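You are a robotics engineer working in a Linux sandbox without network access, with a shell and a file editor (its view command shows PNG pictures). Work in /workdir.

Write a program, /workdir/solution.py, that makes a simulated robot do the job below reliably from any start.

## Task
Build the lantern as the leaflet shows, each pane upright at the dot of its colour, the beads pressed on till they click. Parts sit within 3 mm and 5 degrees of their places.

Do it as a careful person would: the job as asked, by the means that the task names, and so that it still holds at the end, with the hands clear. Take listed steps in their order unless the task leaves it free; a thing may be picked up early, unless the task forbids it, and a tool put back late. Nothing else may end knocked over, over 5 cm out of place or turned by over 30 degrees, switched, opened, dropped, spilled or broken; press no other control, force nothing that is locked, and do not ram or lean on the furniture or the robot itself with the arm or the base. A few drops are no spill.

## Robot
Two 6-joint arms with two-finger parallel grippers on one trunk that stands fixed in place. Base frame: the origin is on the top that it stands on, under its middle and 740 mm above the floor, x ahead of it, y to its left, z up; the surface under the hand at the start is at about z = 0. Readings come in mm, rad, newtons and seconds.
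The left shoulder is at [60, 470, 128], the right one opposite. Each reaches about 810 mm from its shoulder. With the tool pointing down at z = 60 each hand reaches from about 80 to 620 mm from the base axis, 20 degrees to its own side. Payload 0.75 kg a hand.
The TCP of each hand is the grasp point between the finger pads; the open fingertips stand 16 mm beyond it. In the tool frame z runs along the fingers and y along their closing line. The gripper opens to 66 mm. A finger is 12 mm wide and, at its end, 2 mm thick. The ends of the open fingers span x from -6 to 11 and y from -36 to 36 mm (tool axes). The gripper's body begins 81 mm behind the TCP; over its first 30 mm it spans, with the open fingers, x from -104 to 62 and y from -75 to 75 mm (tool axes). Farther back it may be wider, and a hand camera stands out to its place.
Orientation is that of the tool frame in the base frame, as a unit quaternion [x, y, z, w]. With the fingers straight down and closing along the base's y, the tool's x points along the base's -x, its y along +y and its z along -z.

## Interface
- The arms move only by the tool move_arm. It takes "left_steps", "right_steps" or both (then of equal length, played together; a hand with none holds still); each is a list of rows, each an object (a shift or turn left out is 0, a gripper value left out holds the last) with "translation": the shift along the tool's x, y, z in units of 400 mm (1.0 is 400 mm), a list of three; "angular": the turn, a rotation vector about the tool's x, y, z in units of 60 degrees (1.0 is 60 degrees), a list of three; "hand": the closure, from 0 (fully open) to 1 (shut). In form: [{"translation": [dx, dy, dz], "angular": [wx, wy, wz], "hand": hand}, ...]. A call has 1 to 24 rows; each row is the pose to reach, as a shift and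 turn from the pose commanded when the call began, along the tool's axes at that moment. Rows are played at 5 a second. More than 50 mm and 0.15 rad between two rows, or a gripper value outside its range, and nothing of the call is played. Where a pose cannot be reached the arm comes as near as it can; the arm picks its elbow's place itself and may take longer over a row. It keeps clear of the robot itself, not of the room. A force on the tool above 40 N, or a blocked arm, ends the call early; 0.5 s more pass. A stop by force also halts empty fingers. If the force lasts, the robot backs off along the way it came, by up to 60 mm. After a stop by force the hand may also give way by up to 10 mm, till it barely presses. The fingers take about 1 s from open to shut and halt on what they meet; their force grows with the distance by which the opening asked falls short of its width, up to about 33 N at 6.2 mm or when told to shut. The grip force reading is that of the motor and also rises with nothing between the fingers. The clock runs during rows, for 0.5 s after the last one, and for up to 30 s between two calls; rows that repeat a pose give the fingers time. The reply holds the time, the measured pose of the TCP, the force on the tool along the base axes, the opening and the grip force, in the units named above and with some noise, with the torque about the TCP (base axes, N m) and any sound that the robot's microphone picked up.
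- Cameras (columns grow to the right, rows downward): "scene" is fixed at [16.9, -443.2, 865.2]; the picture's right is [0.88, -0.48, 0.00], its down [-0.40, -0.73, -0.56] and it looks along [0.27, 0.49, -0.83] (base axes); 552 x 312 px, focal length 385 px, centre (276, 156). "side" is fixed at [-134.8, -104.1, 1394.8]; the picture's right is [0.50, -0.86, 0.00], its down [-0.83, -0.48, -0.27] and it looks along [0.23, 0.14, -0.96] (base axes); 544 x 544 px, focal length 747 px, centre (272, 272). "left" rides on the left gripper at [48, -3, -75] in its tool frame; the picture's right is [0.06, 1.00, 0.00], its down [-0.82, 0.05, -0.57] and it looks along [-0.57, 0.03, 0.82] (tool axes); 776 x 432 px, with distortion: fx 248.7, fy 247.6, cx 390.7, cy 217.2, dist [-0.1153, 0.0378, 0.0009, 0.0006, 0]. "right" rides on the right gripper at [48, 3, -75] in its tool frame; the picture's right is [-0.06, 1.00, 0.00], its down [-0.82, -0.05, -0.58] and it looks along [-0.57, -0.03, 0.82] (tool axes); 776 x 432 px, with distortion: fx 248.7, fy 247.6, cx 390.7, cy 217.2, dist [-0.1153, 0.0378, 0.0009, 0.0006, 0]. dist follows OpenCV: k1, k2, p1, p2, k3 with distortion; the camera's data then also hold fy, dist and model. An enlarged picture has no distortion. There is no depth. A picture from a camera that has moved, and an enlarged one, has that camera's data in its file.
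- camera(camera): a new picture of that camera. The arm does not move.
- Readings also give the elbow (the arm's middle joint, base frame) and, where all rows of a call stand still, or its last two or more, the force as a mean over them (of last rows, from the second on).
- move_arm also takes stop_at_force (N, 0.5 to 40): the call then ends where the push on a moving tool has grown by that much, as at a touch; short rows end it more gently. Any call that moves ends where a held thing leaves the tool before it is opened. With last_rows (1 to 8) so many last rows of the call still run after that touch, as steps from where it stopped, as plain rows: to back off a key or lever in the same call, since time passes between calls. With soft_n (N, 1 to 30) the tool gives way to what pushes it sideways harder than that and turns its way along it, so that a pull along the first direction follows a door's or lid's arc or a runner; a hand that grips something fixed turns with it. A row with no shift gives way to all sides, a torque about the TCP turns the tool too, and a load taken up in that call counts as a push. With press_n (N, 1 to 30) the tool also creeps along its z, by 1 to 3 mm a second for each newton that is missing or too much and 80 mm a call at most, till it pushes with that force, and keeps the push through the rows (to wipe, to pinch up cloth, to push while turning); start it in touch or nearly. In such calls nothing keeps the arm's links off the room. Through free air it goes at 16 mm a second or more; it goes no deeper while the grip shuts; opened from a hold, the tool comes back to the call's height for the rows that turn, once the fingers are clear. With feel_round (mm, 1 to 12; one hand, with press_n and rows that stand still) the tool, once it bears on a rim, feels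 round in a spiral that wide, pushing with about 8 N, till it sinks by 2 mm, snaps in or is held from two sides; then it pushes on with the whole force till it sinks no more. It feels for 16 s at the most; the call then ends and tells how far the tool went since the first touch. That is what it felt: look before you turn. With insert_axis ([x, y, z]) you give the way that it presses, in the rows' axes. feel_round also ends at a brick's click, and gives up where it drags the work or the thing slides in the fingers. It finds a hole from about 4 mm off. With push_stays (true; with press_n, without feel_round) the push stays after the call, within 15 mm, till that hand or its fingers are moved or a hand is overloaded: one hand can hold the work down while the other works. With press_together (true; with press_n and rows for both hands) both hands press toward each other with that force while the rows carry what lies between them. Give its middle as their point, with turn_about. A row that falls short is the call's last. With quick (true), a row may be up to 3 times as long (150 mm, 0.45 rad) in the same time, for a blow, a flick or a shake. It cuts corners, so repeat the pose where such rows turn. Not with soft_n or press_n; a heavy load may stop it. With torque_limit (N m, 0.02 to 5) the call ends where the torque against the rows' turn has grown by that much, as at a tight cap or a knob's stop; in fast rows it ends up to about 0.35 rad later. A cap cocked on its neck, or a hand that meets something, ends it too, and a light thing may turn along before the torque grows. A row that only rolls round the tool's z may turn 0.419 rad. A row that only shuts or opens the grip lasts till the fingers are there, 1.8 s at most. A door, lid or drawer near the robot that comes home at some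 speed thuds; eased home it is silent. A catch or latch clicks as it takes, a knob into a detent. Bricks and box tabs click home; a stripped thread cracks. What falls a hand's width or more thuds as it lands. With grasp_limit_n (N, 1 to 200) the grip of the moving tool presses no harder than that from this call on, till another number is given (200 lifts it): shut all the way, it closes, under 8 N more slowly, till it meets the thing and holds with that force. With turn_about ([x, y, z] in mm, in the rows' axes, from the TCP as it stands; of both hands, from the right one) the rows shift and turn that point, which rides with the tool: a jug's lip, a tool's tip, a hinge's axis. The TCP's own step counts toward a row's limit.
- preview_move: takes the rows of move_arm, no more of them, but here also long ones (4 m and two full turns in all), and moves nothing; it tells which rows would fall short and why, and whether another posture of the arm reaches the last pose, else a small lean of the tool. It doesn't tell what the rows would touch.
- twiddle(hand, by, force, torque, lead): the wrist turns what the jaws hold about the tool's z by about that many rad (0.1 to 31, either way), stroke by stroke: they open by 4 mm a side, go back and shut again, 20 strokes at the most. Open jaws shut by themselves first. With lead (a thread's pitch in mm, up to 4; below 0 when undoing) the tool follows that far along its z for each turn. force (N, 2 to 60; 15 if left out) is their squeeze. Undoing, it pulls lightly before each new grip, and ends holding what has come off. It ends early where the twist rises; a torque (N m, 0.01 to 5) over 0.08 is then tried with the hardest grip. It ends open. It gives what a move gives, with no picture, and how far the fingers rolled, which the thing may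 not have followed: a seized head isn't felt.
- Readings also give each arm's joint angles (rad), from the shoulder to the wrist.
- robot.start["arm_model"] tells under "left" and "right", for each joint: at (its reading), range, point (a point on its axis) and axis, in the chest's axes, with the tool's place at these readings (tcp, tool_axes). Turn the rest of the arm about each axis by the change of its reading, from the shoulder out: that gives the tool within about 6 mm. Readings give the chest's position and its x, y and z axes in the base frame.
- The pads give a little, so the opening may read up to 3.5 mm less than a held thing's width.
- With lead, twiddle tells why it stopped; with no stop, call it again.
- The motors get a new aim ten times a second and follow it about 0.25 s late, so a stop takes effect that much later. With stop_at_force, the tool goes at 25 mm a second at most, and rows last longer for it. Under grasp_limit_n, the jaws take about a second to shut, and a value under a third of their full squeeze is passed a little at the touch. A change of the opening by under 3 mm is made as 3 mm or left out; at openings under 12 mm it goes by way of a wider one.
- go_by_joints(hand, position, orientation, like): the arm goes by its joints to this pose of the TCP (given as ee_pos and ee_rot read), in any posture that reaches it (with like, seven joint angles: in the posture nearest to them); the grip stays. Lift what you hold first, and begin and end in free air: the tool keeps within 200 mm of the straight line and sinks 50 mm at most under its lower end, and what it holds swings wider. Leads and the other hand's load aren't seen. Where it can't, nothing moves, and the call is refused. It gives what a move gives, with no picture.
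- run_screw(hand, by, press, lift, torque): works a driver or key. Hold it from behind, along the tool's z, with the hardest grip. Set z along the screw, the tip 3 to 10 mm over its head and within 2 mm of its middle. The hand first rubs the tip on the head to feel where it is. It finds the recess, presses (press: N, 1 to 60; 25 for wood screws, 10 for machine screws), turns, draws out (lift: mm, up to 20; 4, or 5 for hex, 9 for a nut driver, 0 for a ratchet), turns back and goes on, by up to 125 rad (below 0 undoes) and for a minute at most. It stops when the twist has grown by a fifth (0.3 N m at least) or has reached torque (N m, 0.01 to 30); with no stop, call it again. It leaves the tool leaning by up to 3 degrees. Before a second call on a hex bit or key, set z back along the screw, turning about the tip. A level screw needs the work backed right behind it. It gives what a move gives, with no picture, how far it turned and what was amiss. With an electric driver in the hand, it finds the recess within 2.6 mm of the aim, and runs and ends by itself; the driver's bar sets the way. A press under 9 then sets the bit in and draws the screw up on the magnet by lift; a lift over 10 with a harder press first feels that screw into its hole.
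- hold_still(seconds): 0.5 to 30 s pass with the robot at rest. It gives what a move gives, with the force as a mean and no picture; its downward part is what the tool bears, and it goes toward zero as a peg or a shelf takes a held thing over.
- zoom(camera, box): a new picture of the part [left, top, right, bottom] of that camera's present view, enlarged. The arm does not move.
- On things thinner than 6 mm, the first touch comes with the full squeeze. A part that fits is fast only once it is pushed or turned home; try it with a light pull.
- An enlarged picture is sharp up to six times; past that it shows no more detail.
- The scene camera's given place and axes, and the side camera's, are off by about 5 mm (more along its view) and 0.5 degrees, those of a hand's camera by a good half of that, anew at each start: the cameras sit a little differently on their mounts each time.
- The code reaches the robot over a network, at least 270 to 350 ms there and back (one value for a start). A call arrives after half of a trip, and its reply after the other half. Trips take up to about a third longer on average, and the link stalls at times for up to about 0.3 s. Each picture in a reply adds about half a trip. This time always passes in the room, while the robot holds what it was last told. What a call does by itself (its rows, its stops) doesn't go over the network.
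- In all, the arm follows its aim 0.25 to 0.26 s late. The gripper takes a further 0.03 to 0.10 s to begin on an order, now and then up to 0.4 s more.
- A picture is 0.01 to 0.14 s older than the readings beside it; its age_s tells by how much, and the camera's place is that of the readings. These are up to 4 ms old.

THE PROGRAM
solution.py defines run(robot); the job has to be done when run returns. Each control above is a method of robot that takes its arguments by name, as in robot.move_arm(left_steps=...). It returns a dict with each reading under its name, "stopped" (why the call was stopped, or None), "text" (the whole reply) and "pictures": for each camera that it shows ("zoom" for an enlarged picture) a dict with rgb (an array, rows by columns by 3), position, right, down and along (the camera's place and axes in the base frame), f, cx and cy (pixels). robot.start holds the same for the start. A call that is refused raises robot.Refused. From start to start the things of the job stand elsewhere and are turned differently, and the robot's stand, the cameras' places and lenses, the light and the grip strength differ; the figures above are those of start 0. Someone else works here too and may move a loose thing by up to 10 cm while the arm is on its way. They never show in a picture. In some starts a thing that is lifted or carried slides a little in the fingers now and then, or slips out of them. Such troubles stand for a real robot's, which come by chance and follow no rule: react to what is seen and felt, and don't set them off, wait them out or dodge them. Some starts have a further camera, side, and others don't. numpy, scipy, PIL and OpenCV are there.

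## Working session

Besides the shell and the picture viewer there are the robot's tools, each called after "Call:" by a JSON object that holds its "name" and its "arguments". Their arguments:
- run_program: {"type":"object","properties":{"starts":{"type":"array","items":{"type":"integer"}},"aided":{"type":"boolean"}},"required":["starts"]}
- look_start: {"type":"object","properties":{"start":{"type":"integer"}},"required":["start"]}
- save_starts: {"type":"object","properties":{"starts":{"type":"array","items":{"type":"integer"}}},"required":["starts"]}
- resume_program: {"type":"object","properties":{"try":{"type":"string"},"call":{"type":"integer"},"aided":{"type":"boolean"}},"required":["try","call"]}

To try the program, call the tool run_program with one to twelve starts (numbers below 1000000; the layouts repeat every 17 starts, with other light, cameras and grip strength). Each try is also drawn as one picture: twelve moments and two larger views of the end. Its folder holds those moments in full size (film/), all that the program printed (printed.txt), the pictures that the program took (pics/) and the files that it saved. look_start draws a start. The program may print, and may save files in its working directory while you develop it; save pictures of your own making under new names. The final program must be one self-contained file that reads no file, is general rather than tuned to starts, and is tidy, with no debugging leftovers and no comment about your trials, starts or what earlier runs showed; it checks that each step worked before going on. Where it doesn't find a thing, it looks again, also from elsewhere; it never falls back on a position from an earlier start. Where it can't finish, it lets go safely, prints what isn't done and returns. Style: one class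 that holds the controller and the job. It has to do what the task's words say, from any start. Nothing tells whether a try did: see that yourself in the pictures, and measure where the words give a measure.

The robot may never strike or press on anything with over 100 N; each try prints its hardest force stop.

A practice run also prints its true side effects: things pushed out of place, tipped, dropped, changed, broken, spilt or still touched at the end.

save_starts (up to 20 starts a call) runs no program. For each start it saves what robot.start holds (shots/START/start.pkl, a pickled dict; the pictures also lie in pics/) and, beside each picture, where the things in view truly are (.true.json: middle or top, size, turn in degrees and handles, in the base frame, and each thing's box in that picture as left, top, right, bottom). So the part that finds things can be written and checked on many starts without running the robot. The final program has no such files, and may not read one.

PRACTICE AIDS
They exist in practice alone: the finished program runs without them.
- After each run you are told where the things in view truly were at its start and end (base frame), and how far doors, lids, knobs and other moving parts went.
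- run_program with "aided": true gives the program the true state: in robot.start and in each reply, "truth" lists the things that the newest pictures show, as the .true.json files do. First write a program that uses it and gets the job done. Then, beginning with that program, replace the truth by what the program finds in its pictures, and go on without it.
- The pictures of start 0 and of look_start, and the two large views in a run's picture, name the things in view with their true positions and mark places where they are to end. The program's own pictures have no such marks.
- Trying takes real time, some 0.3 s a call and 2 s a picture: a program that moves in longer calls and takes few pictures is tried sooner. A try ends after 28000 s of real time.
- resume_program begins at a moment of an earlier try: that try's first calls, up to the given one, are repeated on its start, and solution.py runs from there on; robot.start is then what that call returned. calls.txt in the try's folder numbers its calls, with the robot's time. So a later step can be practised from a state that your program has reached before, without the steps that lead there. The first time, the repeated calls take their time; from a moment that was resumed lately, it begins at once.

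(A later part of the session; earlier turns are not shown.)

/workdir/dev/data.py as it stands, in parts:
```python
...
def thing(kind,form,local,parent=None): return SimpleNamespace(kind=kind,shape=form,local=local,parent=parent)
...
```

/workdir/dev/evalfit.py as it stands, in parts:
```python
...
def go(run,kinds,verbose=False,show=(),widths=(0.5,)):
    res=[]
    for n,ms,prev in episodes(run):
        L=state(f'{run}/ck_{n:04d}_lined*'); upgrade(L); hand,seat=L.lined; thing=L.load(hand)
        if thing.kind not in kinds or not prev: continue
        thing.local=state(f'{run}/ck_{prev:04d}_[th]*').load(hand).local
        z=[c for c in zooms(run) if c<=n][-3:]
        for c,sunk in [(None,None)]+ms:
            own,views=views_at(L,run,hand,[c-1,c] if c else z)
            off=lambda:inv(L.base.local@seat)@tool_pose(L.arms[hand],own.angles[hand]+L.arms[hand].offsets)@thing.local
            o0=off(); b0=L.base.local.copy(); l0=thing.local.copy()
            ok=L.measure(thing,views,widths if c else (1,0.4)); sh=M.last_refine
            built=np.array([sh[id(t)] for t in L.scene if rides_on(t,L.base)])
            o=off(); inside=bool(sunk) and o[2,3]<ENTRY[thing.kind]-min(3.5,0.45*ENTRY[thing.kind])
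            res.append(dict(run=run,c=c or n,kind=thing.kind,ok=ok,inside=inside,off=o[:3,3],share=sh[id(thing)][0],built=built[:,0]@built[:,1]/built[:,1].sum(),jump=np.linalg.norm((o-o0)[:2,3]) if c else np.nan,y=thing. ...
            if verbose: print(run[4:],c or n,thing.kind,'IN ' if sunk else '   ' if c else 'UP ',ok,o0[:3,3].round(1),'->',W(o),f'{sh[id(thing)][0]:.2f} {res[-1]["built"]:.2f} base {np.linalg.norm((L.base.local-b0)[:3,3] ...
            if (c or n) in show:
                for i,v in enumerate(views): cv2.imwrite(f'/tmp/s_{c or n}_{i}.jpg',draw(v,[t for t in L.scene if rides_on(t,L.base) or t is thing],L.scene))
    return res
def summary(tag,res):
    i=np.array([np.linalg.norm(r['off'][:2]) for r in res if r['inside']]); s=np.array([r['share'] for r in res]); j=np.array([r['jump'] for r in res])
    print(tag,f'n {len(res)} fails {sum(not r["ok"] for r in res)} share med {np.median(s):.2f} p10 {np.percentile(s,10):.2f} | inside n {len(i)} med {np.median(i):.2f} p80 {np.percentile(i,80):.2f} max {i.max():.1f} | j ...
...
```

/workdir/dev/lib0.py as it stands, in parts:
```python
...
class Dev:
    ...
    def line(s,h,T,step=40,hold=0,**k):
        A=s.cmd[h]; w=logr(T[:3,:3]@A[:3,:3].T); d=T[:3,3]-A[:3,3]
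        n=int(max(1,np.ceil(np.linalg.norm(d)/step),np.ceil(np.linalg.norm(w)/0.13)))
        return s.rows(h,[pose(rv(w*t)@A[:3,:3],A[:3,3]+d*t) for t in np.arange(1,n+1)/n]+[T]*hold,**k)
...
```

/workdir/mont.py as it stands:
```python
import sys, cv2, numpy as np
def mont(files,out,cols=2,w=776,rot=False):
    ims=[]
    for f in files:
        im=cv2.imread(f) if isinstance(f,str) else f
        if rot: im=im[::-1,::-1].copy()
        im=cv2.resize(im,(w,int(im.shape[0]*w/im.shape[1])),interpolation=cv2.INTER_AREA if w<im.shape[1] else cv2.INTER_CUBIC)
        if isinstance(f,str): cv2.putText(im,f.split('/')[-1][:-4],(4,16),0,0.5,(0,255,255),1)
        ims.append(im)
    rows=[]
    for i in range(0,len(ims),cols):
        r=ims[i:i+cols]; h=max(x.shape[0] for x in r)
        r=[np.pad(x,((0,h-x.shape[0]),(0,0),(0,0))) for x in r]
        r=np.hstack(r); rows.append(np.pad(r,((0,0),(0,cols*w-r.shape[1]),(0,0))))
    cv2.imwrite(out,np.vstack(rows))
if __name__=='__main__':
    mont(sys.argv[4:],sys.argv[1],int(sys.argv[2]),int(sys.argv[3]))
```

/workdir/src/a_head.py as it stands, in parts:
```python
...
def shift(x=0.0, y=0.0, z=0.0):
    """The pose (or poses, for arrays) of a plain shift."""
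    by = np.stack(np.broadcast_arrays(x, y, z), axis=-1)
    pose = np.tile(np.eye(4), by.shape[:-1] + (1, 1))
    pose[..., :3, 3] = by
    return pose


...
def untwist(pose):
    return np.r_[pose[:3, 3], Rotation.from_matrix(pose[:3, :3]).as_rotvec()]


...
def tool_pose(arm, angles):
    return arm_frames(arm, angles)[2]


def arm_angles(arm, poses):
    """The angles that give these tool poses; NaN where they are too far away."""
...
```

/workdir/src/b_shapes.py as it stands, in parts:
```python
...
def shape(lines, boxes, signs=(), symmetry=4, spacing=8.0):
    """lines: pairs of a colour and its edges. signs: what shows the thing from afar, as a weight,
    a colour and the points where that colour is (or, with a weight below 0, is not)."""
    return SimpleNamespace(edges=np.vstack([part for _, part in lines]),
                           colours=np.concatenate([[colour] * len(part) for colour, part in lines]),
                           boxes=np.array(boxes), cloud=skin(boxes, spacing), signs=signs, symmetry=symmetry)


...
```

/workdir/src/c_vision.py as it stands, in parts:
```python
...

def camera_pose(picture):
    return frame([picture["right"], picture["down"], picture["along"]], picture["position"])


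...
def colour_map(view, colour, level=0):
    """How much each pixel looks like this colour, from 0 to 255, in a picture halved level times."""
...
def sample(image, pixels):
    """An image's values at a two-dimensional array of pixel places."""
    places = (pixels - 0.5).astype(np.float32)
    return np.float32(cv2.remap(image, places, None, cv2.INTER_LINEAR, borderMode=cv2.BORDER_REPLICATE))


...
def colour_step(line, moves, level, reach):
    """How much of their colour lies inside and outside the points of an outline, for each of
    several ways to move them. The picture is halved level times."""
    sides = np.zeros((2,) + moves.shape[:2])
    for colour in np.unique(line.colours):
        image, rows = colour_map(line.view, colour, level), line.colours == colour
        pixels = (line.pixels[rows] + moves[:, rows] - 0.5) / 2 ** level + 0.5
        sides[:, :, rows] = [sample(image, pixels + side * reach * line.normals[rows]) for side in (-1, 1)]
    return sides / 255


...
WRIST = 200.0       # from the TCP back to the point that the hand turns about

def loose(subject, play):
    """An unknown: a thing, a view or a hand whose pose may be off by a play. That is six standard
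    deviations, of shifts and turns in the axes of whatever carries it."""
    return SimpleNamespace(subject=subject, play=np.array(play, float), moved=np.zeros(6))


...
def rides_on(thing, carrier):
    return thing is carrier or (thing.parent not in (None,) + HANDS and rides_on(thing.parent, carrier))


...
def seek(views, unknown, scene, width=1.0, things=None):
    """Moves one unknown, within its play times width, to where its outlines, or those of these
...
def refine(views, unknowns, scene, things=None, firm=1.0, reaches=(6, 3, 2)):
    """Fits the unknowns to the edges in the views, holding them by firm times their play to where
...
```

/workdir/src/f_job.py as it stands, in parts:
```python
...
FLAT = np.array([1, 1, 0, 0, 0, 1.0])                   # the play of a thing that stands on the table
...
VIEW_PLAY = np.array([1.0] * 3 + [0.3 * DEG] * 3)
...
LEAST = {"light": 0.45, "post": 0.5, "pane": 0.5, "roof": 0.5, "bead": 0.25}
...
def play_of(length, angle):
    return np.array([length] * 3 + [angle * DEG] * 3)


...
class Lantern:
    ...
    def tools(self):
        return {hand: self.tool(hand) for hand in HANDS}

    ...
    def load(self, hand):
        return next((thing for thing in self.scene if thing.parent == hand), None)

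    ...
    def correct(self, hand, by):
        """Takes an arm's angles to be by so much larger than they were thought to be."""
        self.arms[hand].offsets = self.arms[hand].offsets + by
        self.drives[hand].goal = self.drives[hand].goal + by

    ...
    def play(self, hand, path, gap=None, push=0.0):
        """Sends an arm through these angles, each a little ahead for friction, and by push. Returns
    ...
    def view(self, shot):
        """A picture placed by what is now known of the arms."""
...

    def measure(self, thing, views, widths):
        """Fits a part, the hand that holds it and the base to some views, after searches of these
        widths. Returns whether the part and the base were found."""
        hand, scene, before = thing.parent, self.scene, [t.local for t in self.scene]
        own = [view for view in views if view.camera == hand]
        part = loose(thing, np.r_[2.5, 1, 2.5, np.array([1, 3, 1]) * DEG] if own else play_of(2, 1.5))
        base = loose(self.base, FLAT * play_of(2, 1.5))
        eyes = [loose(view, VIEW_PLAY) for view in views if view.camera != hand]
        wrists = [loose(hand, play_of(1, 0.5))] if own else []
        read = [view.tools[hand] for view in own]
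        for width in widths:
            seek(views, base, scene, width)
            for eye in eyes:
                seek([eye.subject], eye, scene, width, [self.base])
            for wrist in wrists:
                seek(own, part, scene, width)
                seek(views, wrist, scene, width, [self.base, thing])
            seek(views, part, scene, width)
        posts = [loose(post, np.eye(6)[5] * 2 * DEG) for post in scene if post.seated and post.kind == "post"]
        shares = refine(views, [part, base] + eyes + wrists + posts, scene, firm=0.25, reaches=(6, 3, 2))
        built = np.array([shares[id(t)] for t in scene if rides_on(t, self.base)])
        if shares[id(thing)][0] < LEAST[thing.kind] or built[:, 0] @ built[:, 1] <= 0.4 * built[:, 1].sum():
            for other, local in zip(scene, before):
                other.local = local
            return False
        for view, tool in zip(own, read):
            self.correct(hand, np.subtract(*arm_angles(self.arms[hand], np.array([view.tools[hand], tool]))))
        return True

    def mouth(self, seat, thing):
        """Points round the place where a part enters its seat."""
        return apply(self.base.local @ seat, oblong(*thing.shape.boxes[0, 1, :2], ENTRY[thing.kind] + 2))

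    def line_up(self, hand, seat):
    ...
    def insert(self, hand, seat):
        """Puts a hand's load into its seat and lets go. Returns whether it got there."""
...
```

View /workdir/m1.png

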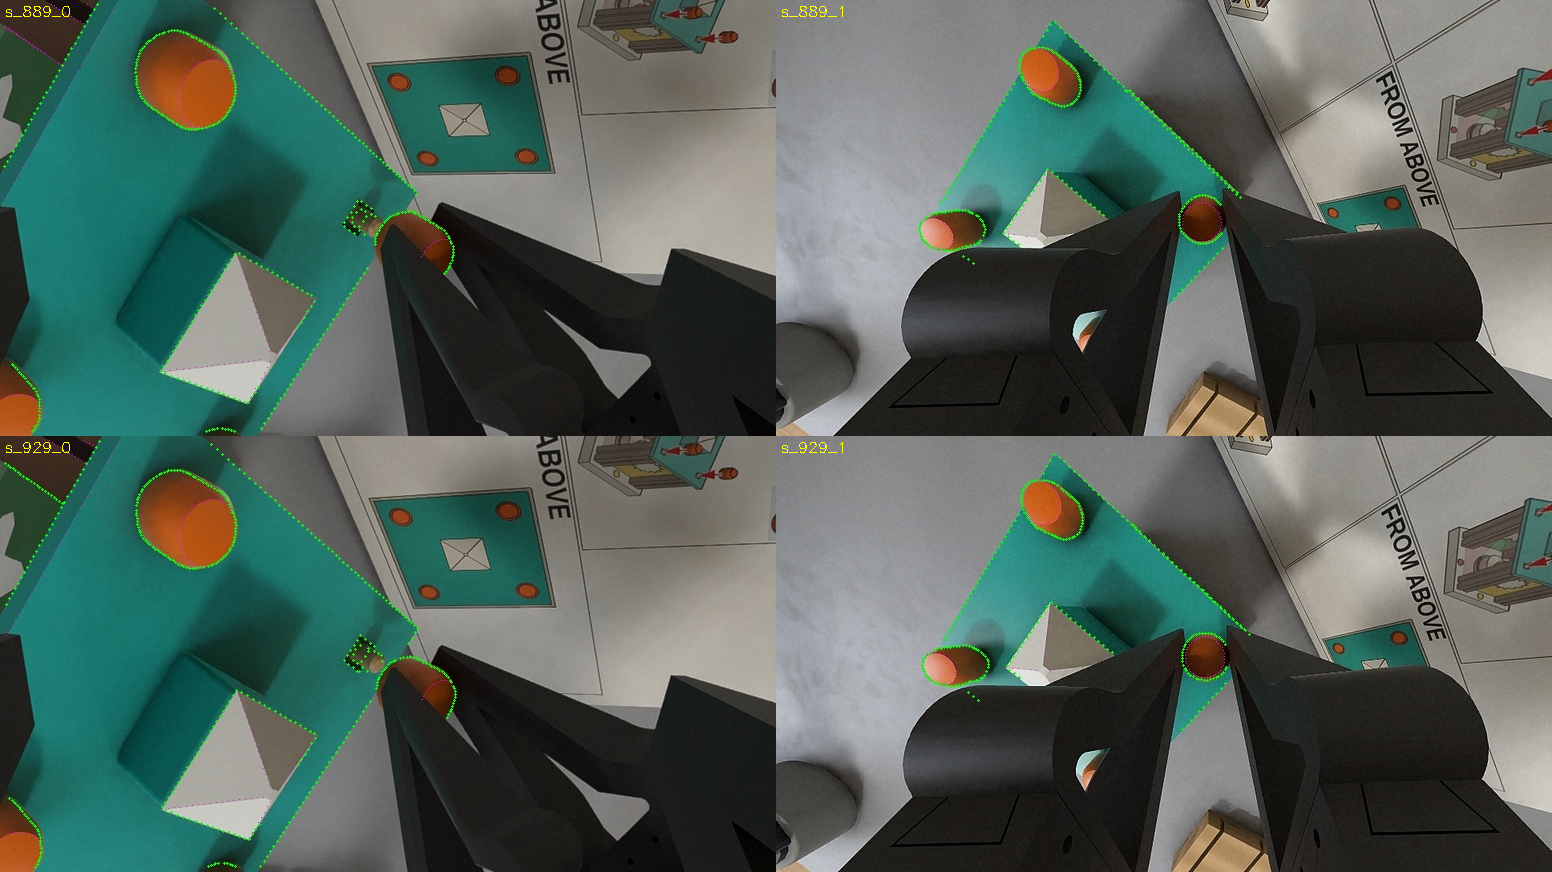

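```bash
cd /workdir && python3 - <<'EOF'
def edit(p,pairs):
    s=open(p).read()
    for a,b in pairs:
        assert s.count(a)==1,(a,s.count(a)); s=s.replace(a,b)
    open(p,'w').write(s)
edit('src/c_vision.py',[
('''    several ways to move them. The picture is halved level times."""
    sides = np.zeros((2,) + moves.shape[:2])
    for colour in np.unique(line.colours):
        image, rows = colour_map(line.view, colour, level), line.colours == colour
        pixels = (line.pixels[rows] + moves[:, rows] - 0.5) / 2 ** level + 0.5
        sides[:, :, rows] = [sample(image, pixels + side * reach * line.normals[rows]) for side in (-1, 1)]
    return sides / 255
''','''    several ways to move them. The picture is halved level times. The robot's own edges don't count."""
    pixels = (line.pixels + moves - 0.5) / 2 ** level + 0.5
    sides = np.zeros((2,) + moves.shape[:2])
    for colour in np.unique(line.colours):
        image, rows = colour_map(line.view, colour, level), line.colours == colour
        sides[:, :, rows] = [sample(image, pixels[:, rows] + side * reach * line.normals[rows]) for side in (-1, 1)]
    sides[0] *= 1 - ROBOT * sample(colour_map(line.view, "robot", level), pixels + reach * line.normals) / 255
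    return sides / 255
'''),
("def camera_pose","ROBOT = 1\ndef camera_pose"),
('''def loose(subject, play):
    """An unknown: a thing, a view or a hand whose pose may be off by a play. That is six standard
    deviations, of shifts and turns in the axes of whatever carries it."""
    return SimpleNamespace(subject=subject, play=np.array(play, float), moved=np.zeros(6))
''','''def loose(subject, play, moved=np.eye(4)):
    """An unknown: a thing, a view or a hand whose pose may be off by a play, and which may have been
    moved already. A play is six standard deviations, of shifts and turns in the carrier's axes."""
    return SimpleNamespace(subject=subject, play=play, moved=untwist(moved) / np.maximum(play, 1e-9))
'''),
])
s=open('src/f_job.py').read()
a=s.index("    def measure(self"); b=s.index("    def mouth(self")
s=s[:a]+'''    def measure(self, thing, views, widths):
        """Fits a part, the hand that holds it and the base to some views, after searches of these
        widths. Returns whether the part and the base were found."""
        hand, scene, before = thing.parent, self.scene, [t.local for t in self.scene]
        own = [view for view in views if view.camera == hand]
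        base, part, wrists = loose(self.base, FLAT * play_of(2, 1.5)), loose(thing, play_of(2, 1.5)), []
        eyes = [loose(view, VIEW_PLAY) for view in views if view.camera != hand]
        if own:
            arm, turns = self.arms[hand], np.array([1, 3, 1]) * DEG * (1 if thing.shape.symmetry < 24 else 0.3)
            angles = arm_angles(arm, own[0].tools[hand])
            usual, now = tool_pose(arm, np.array([angles + arm.usual - arm.offsets, angles])) @ shift(z=-WRIST)
            wrists = [loose(hand, play_of(1, 0.5), inv(usual) @ now)]
            part = loose(thing, np.r_[2.5, 1, 2.5, turns], thing.local @ inv(thing.taken))
        for width in widths:
            seek(views, base, scene, width)
            for eye in eyes:
                seek([eye.subject], eye, scene, width, [self.base])
            for wrist in wrists:
                seek(own, part, scene, width)
                seek(views, wrist, scene, width, [self.base, thing])
            seek(views, part, scene, width)
        posts = [loose(t, np.eye(6)[5] * 2 * DEG, shift(*-t.local[:3, 3]) @ t.local) for t in scene if t.seated and t.kind == "post"]
        shares = refine(views, [part, base] + eyes + wrists + posts, scene, firm=0.25)
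        built = np.array([shares[id(t)] for t in scene if rides_on(t, self.base)])
        if shares[id(thing)][0] < LEAST[thing.kind] or built[:, 0] @ built[:, 1] <= 0.4 * built[:, 1].sum():
            for other, local in zip(scene, before):
                other.local = local
            return False
        if own:
            self.correct(hand, arm_angles(arm, own[0].tools[hand]) - angles)
        return True

'''+s[b:]
open('src/f_job.py','w').write(s)
edit('dev/evalfit.py',[(".load(hand).local\n",".load(hand).local; thing.taken=thing.local\n")])
EOF
cat > /tmp/t5.py <<'EOF'
import sys; sys.path.insert(0,'/workdir/dev')
from evalfit import *
V.ROBOT=float(sys.argv[1])
res=sum((go('026_start%d'%i,sys.argv[2].split(',')) for i in (1,5,7,13,16)),[])
for k in sys.argv[2].split(','): summary(f'{V.ROBOT} {k}',[r for r in res if r['kind']==k])
for r in res:
    if r['jump']>2 or (r['inside'] and np.linalg.norm(r['off'][:2])>1.6): print('  ',V.ROBOT,r['run'],r['c'],r['kind'],r['inside'],r['off'].round(1),f"{r['share']:.2f} {r['built']:.2f} jump {r['jump']:.1f}")
EOF
(python3 /tmp/t5.py 0 light,post,pane,roof,bead > /tmp/o0 & python3 /tmp/t5.py 1 light,post,pane,roof,bead > /tmp/o1; wait); cat /tmp/o0 /tmp/o1
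```

```text
0.0 light n 15 fails 1 share med 0.80 p10 0.60 | inside n 3 med 1.30 p80 1.44 max 1.5 | jump med 0.67 p90 1.40
0.0 post n 62 fails 0 share med 0.89 p10 0.78 | inside n 18 med 0.95 p80 1.32 max 2.6 | jump med 0.27 p90 0.61
0.0 pane n 63 fails 1 share med 0.83 p10 0.68 | inside n 17 med 0.74 p80 1.12 max 2.0 | jump med 0.35 p90 1.38
0.0 roof n 15 fails 0 share med 0.88 p10 0.84 | inside n 4 med 0.30 p80 0.39 max 0.4 | jump med 0.30 p90 0.45
0.0 bead n 79 fails 1 share med 0.62 p10 0.39 | inside n 13 med 0.59 p80 0.82 max 2.3 | jump med 0.45 p90 1.16
   0.0 026_start1 126 post True [ 2.6  0.1 94.2] 0.79 0.79 jump 1.5
   0.0 026_start5 672 bead True [ 0.5 -2.3  2.8] 0.56 0.65 jump 0.3
   0.0 026_start5 773 bead True [0.6 0.2 3.9] 0.88 0.72 jump 2.1
   0.0 026_start7 934 bead True [-0.2 -2.2  1.2] 0.23 0.66 jump 0.0
   0.0 026_start13 306 post True [-1.9 -0.9 96.4] 0.78 0.79 jump 0.1
   0.0 026_start13 601 pane True [ 1.   1.2 77. ] 0.60 0.68 jump 0.5
   0.0 026_start16 568 pane True [-1.9  0.5 81.1] 0.72 0.68 jump 0.3
   0.0 026_start16 849 bead True [-0.3  0.5  2.4] 0.78 0.71 jump 3.1
1.0 light n 15 fails 1 share med 0.79 p10 0.59 | inside n 3 med 1.17 p80 1.34 max 1.5 | jump med 0.72 p90 1.17
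1.0 post n 62 fails 0 share med 0.86 p10 0.75 | inside n 18 med 0.84 p80 1.35 max 2.7 | jump med 0.31 p90 1.65
1.0 pane n 63 fails 1 share med 0.77 p10 0.62 | inside n 17 med 0.84 p80 1.11 max 2.0 | jump med 0.45 p90 1.39
1.0 roof n 15 fails 0 share med 0.88 p10 0.81 | inside n 4 med 0.31 p80 0.38 max 0.4 | jump med 0.26 p90 0.43
1.0 bead n 79 fails 3 share med 0.61 p10 0.41 | inside n 14 med 0.67 p80 1.47 max 4.0 | jump med 0.41 p90 1.57
   1.0 026_start1 120 post False [  1.6  -0.7 112.2] 0.74 0.76 jump 2.4
   1.0 026_start1 126 post True [ 2.7  0.1 94.1] 0.75 0.78 jump 0.4
   1.0 026_start5 672 bead True [ 0.5 -2.2  2.8] 0.58 0.65 jump 0.2
   1.0 026_start5 773 bead True [0.7 0.2 3.9] 0.88 0.72 jump 2.1
   1.0 026_start7 525 pane True [ 1.   0.6 84. ] 0.84 0.66 jump 2.1
   1.0 026_start7 839 bead True [ 3.1 -2.6  3.5] 0.35 0.68 jump 2.5
   1.0 026_start7 934 bead True [-0.1 -2.1  1. ] 0.23 0.66 jump 0.0
   1.0 026_start13 244 post False [  0.6  -1.6 109.5] 0.81 0.76 jump 4.0
   1.0 026_start13 252 post False [  1.7   2.1 113.9] 0.86 0.79 jump 4.0
   1.0 026_start13 258 post True [-1.6 -1.7 98.3] 0.81 0.79 jump 3.6
   1.0 026_start13 601 pane True [ 1.   1.3 76.9] 0.59 0.68 jump 0.5
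   1.0 026_start16 568 pane True [-1.9  0.6 81. ] 0.68 0.70 jump 0.3
   1.0 026_start16 849 bead True [-0.3  0.5  2.4] 0.77 0.71 jump 3.1
```

```bash
cd /workdir && python3 - <<'EOF'
p='src/c_vision.py'; s=open(p).read()
s=s.replace("ROBOT = 1\n","").replace('''    sides[0] *= 1 - ROBOT * sample(colour_map(line.view, "robot", level), pixels + reach * line.normals) / 255\n''','').replace(" The robot's own edges don't count.","")
open(p,'w').write(s)
EOF
python3 dev/evalfit.py 026_start1 post "[117,126]" > /tmp/o0; head -6 /tmp/o0; python3 dev/evalfit.py 026_start13 post "[241,244,252]" | cut -c1-150 | tail -9; ls /tmp/s_11* /tmp/s_24*
```

```text
start1 117 post UP  True [ -0.1  -2.1 118.8] -> (-2.1 -2.4 120.1|-0.6 0.4 -0.0) 0.78 0.75 base 0.5 part [-23.6  -0.   78.4]
start1 120 post     True [ -0.5  -1.8 113.3] -> (0.5 -1.2 113.3|-0.1 -0.4 0.2) 0.80 0.76 base 0.2 part [-24.5   0.3  78.1]
start1 126 post IN  True [ 1.3 -0.7 95.4] -> (2.6 0.1 94.2|0.3 -0.7 0.0) 0.79 0.79 base 0.4 part [-26.1   0.8  78.3]
start1 158 post UP  True [ -0.    1.5 119.7] -> (0.3 -0.7 120.5|-0.6 -0.2 0.1) 0.85 0.79 base 0.3 part [-12.6   2.   79.1]
start1 161 post     True [  1.8   0.3 116.6] -> (1.7 0.7 116.8|-0.1 -0.3 -0.4) 0.72 0.80 base 0.9 part [-12.7   1.9  78.9]
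start1 166 post IN  True [  0.2  -0.4 100.6] -> (0.0 -0.6 100.6|-0.3 -0.4 -0.4) 0.78 0.80 base 0.2 part [-12.8   1.8  78.9]
start13 258 post IN  True [-0.1  1.6 99.4] -> (-0.3 1.2 99.4|2.0 -0.7 0.0) 0.89 0.79 base 0.1 part [-27.4   0.3  81.8]
start13 296 post UP  True [ -4.8   0.  118.8] -> (-5.1 -1.4 119.6|-1.2 1.5 0.7) 0.83 0.80 base 0.1 part [-26.7   0.7  78.4]
start13 299 post     True [ -1.8  -0.7 110.8] -> (-1.9 -0.6 111.0|-0.2 0.6 0.1) 0.78 0.79 base 0.1 part [-26.8   0.5  78.3]
start13 306 post IN  True [-1.9 -0.8 96.5] -> (-1.9 -0.9 96.4|-0.6 0.2 -0.2) 0.78 0.79 base 0.1 part [-26.8   0.6  78.3]
start13 343 post UP  True [ -3.5   0.8 114. ] -> (-4.9 -0.6 116.4|-0.5 0.9 0.1) 0.82 0.78 base 0.2 part [-49.5   1.   65. ]
start13 346 post     True [ -1.3   0.1 115.2] -> (-1.2 0.3 115.3|-1.2 1.4 0.3) 0.78 0.79 base 0.4 part [-49.5   1.   64.9]
start13 390 post UP  True [  2.3   0.7 120.7] -> (2.9 -1.2 121.8|-0.4 -0.1 -0.3) 0.95 0.82 base 0.4 part [41.2 -0.7 72.6]
start13 393 post     True [  1.6   0.6 111. ] -> (1.4 0.5 110.9|-0.3 -0.4 -0.1) 0.94 0.82 base 0.6 part [41.1 -0.7 72.7]
start13 401 post IN  True [-0.4 -0.  95.3] -> (-0.4 0.2 95.4|0.1 0.1 0.0) 0.94 0.85 base 0.2 part [41.1 -0.6 72.7]
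/tmp/s_117_0.jpg
/tmp/s_117_1.jpg
/tmp/s_117_2.jpg
/tmp/s_241_0.jpg
/tmp/s_241_1.jpg
/tmp/s_241_2.jpg
/tmp/s_244_0.jpg
/tmp/s_244_1.jpg
```

```bash
cd /workdir && python3 mont.py m1.png 2 776 /tmp/s_117_1.jpg /tmp/s_117_2.jpg /tmp/s_126_0.jpg /tmp/s_126_1.jpg
```

```text
(no output)
```

View /workdir/m1.png

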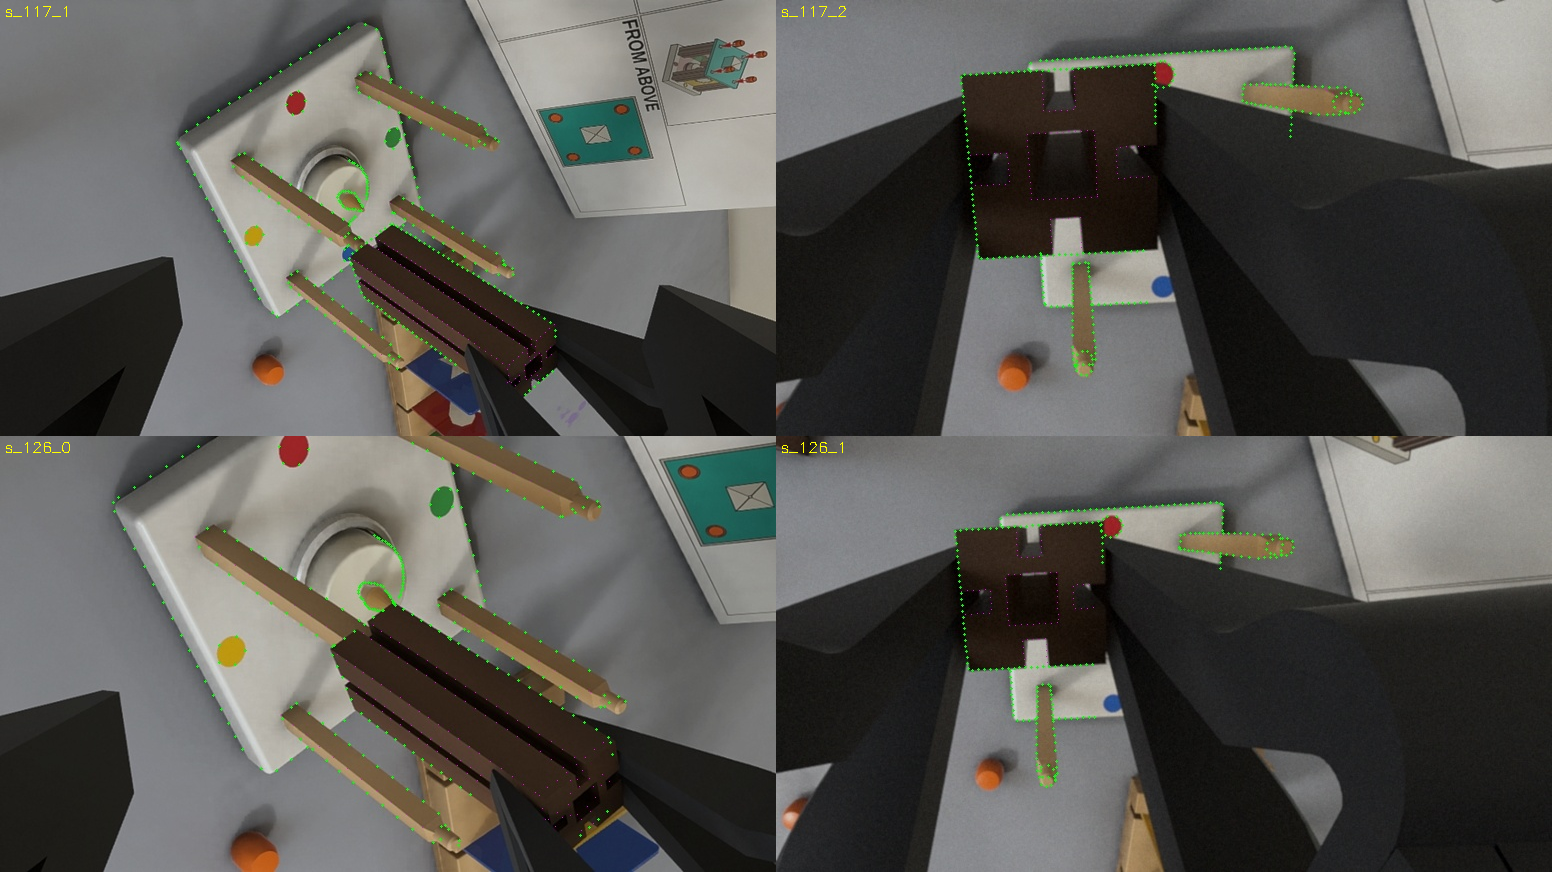

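```bash
cd /workdir && python3 - <<'EOF'
s=open('src/f_job.py').read()
a=s.index("    def measure(self"); b=s.index("    def mouth(self")
s=s[:a]+'''    def measure(self, thing, views, widths):
        """Fits a part, the hand that holds it and the base to some views, after searches of these
        widths. Two views change what three have shown of a grip only a little. Returns whether the
        part and the base were found."""
        hand, scene, before = thing.parent, self.scene, [t.local for t in self.scene]
        own, doubt = [view for view in views if view.camera == hand], 1.0
        base, part, wrists = loose(self.base, FLAT * play_of(2, 1.5)), loose(thing, play_of(2, 1.5)), []
        eyes = [loose(view, VIEW_PLAY) for view in views if view.camera != hand]
        if own:
            arm, doubt = self.arms[hand], 1.0 if len(views) > 2 else DOUBT
            angles = arm_angles(arm, own[0].tools[hand])
            usual, now = tool_pose(arm, np.array([angles + arm.usual - arm.offsets, angles])) @ shift(z=-WRIST)
            wrists = [loose(hand, play_of(1, 0.5), inv(usual) @ now)]
            turns = np.array([1.5, 3, 1.5]) * DEG * (1 if thing.shape.symmetry < 24 else 0.3)
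            part = loose(thing, np.r_[2.5, 1, 2.5, turns] * doubt, thing.local @ inv(thing.gripped))
        for width in widths:
            seek(views, base, scene, width)
            for eye in eyes:
                seek([eye.subject], eye, scene, width, [self.base])
            for wrist in wrists:
                seek(own, part, scene, width * doubt ** POW)
                seek(views, wrist, scene, width, [self.base, thing])
            seek(views, part, scene, width * doubt ** POW)
        posts = [loose(t, np.eye(6)[5] * 2 * DEG, shift(*-t.local[:3, 3]) @ t.local) for t in scene if t.seated and t.kind == "post"]
        shares = refine(views, [part, base] + eyes + wrists + posts, scene, firm=0.25)
        built = np.array([shares[id(t)] for t in scene if rides_on(t, self.base)])
        if shares[id(thing)][0] < LEAST[thing.kind] or built[:, 0] @ built[:, 1] <= 0.4 * built[:, 1].sum():
            for other, local in zip(scene, before):
                other.local = local
            return False
        if own:
            self.correct(hand, arm_angles(arm, own[0].tools[hand]) - angles)
            thing.gripped = thing.local if len(views) > 2 else thing.gripped
        return True

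'''+s[b:]
open('src/f_job.py','w').write(s)
p='dev/evalfit.py'; s=open(p).read(); open(p,'w').write(s.replace('thing.taken','thing.gripped'))
EOF
cat > /tmp/t5.py <<'EOF'
import sys; sys.path.insert(0,'/workdir/dev')
from evalfit import *
M.DOUBT,M.POW=eval(sys.argv[1])
res=sum((go('026_start%d'%i,sys.argv[2].split(',')) for i in (1,5,7,13,16)),[])
for k in sys.argv[2].split(','): summary(f'{sys.argv[1]} {k}',[r for r in res if r['kind']==k])
for r in res:
    if r['jump']>2 or (r['inside'] and np.linalg.norm(r['off'][:2])>1.6): print('  ',r['run'],r['c'],r['kind'],r['inside'],r['off'].round(1),f"{r['share']:.2f} {r['built']:.2f} jump {r['jump']:.1f}")
EOF
(python3 /tmp/t5.py 0.25,-1 light,post,pane,roof,bead > /tmp/o0 & python3 /tmp/t5.py 0.1,-0.5 light,post,pane,roof,bead > /tmp/o1; wait); cat /tmp/o0 /tmp/o1
```

```text
0.25,-1 light n 15 fails 2 share med 0.80 p10 0.43 | inside n 3 med 0.91 p80 1.37 max 1.7 | jump med 0.36 p90 0.65
0.25,-1 post n 62 fails 0 share med 0.89 p10 0.78 | inside n 18 med 0.93 p80 1.29 max 2.0 | jump med 0.28 p90 0.44
0.25,-1 pane n 63 fails 1 share med 0.84 p10 0.67 | inside n 17 med 0.88 p80 1.06 max 1.7 | jump med 0.24 p90 0.43
0.25,-1 roof n 15 fails 0 share med 0.88 p10 0.84 | inside n 4 med 0.31 p80 0.41 max 0.5 | jump med 0.29 p90 0.46
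0.25,-1 bead n 79 fails 1 share med 0.65 p10 0.42 | inside n 14 med 0.70 p80 1.48 max 2.7 | jump med 0.31 p90 1.09
   026_start1 92 light True [-1.7 -0.1  2. ] 0.42 0.85 jump 0.0
   026_start5 672 bead True [ 0.4 -2.6  3.1] 0.54 0.66 jump 0.3
   026_start5 773 bead True [ 0.6 -0.5  4.1] 0.78 0.72 jump 2.3
   026_start7 839 bead True [ 1.8 -2.   4.2] 0.33 0.68 jump 1.2
   026_start7 934 bead True [-0.9 -2.   2.4] 0.64 0.66 jump 0.7
   026_start13 306 post True [-1.8 -0.9 96.4] 0.78 0.80 jump 0.1
   026_start16 568 pane True [-1.7  0.1 81.7] 0.77 0.66 jump 0.3
   026_start16 849 bead True [-0.3  0.3  2.6] 0.72 0.66 jump 3.3
0.1,-0.5 light n 15 fails 3 share med 0.80 p10 0.41 | inside n 3 med 0.74 p80 1.31 max 1.7 | jump med 0.22 p90 0.64
0.1,-0.5 post n 62 fails 0 share med 0.89 p10 0.77 | inside n 18 med 0.89 p80 1.35 max 2.1 | jump med 0.23 p90 0.39
0.1,-0.5 pane n 63 fails 1 share med 0.83 p10 0.68 | inside n 17 med 0.90 p80 1.08 max 1.6 | jump med 0.19 p90 0.42
0.1,-0.5 roof n 15 fails 0 share med 0.88 p10 0.84 | inside n 4 med 0.31 p80 0.42 max 0.5 | jump med 0.31 p90 0.45
0.1,-0.5 bead n 79 fails 3 share med 0.66 p10 0.42 | inside n 14 med 0.57 p80 1.56 max 2.7 | jump med 0.23 p90 0.98
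   026_start1 92 light True [-1.6  0.5  1.3] 0.44 0.84 jump 0.0
   026_start5 672 bead True [ 0.4 -2.6  3.1] 0.52 0.66 jump 0.4
   026_start5 773 bead True [ 0.6 -0.5  4.1] 0.79 0.73 jump 2.3
   026_start7 839 bead True [ 0.3 -2.2  3.8] 0.18 0.68 jump 0.0
   026_start7 934 bead True [-0.9 -1.7  2.5] 0.57 0.66 jump 1.0
   026_start13 306 post True [-1.9 -1.  96.3] 0.76 0.80 jump 0.1
   026_start16 849 bead True [-0.3  0.5  2.6] 0.75 0.65 jump 3.1
```

```bash
cd /workdir && dev/lg 026_start5 . 150 | awk '$1>=668 && $1<=700' | sed -E 's/ (ro|pa|po|li|ba)[0-9]+\/[0-9]+//g; s/ \[[-0-9., ]*\]$//' | grep -v poise; echo; dev/lg 026_start16 'sink|snap|insert|settle' 100 | awk '$1>=680' | grep -v 'sink 0.5' | head -60
```

```text
669 sink 0.5 0 (0.4 -0.7 1.7|-0.1 -0.1 0) F 2 -2 5
672 measure True part (0 0 0|0 0 0) base (0.1 0.1 0|0 0 0.1) be33/98
673 sink -5.5 0 (1.4 -1.7 1.2|-0.8 -0.1 0.1) F 2 -2 14
674 sink -0.8 5 (1.4 -1.6 1.3|-0.6 -0.2 0.2) F 1 3 8
675 sink -0.7 10 (1.4 -1.6 1.2|-0.5 -0.2 0) F -1 2 13
676 sink -0.8 15 (1.5 0.4 -3.7|0.6 -0.3 0) F 2 0 12
684 sink -4.3 0 (0.1 -2.9 0.8|-0.8 0 0.2) F 1 -2 10
685 sink -6.5 0 (0.1 -2.9 0.8|-0.9 0 0.2) F 2 -3 12
686 sink -1.2 5 (-0.2 -1.3 0.8|-0.6 0.1 0.2) F 0 3 9
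687 sink -1.1 10 (-0.3 -0.9 0.9|-0.4 0 0.3) F 0 0 13
688 sink -1.1 15 (-0.3 -0.8 0.9|-0.2 0.1 0) F -2 4 16
689 sink -1.1 20 (-0.2 -0.9 0.9|-0.2 0.1 0) F 0 3 17
690 NOTE move_arm None ['heard: snap']
690 sink -1.1 25 (-0.1 -0.8 0.3|0.1 0.2 -0.1) F 0 2 24
693 locate bead True gain 0.76 be100/30 (42.5 43.6 113.7|0.3 0.5 15.3)
693 insert True
693 CHECKPOINT fit_bead real 1348 cpu 59
693 choose bead left at (115.5 -129.7 0|0 0 0) tilt 10
698 locate bead True gain 0.57 be89/67 (115.5 -130.1 0|0 0 0)

691 insert False
702 insert False
735 sink -5.5 0 (1.8 -1.9 1.4|-0.7 -0.5 -0.1) F -2 4 19
736 sink -0.7 5 (1.8 -1.9 1.4|-0.7 -0.5 -0.1) F -3 2 11
737 sink -0.7 10 (1.8 -1.6 1.4|-0.5 -0.5 0.2) F -1 2 14
738 sink -0.7 15 (1.5 -1.2 1.2|-0.4 -0.3 0.3) F -1 0 14
739 sink -0.9 20 (1.3 -0.9 1.0|-0.2 -0.3 0.1) F -2 -3 16
747 sink -3.6 0 (0.8 -1.5 -1.4|-0.1 -0.3 -0.1) F 2 0 3
748 sink -6.5 0 (0.8 -2.2 -4.5|-0.2 -0.4 -0.1) F 0 -3 3
751 insert True
781 sink -5.5 0 (1.2 -0.9 -0.2|-0.5 -0.4 0.1) F 1 3 18
782 sink -2.3 5 (1.2 -0.9 -0.2|-0.5 -0.4 0.1) F -1 4 12
783 sink -2.3 10 (1.2 -0.6 -0.3|-0.4 -0.4 0.1) F 0 2 14
784 NOTE move_arm None ['heard: snap']
784 sink -2.4 15 (0.8 -0.7 -1.3|-0.3 -0.3 0.1) F 0 -1 15
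788 insert True
817 NOTE move_arm None ['heard: snap']
817 sink -5.5 0 (0.2 -1.7 -0.4|-0.6 -0.1 0.2) F 0 3 13
821 insert True
850 insert False
885 sink -5.5 0 (0.5 -2.9 1.0|-1.0 -0.4 0) F -2 -2 14
886 sink -1.1 5 (0.4 -2.4 1.1|-0.9 -0.3 0) F -1 1 8
887 sink -1.0 10 (0.4 -2.2 1.0|-0.5 -0.2 -0.1) F 0 -1 9
888 sink -1.0 15 (0.4 -2.2 1.0|-0.5 -0.2 -0.1) F 1 -6 15
889 sink -1.0 20 (0 -2.5 1.0|-0.4 -0.1 -0.1) F 2 -6 14
898 sink -3.9 0 (-0.4 -2.3 -2.2|-0.6 0.1 0) F 0 -1 3
899 sink -6.5 0 (-0.3 -3.0 -4.2|-0.7 0 -0.3) F 1 -5 5
902 insert True
```

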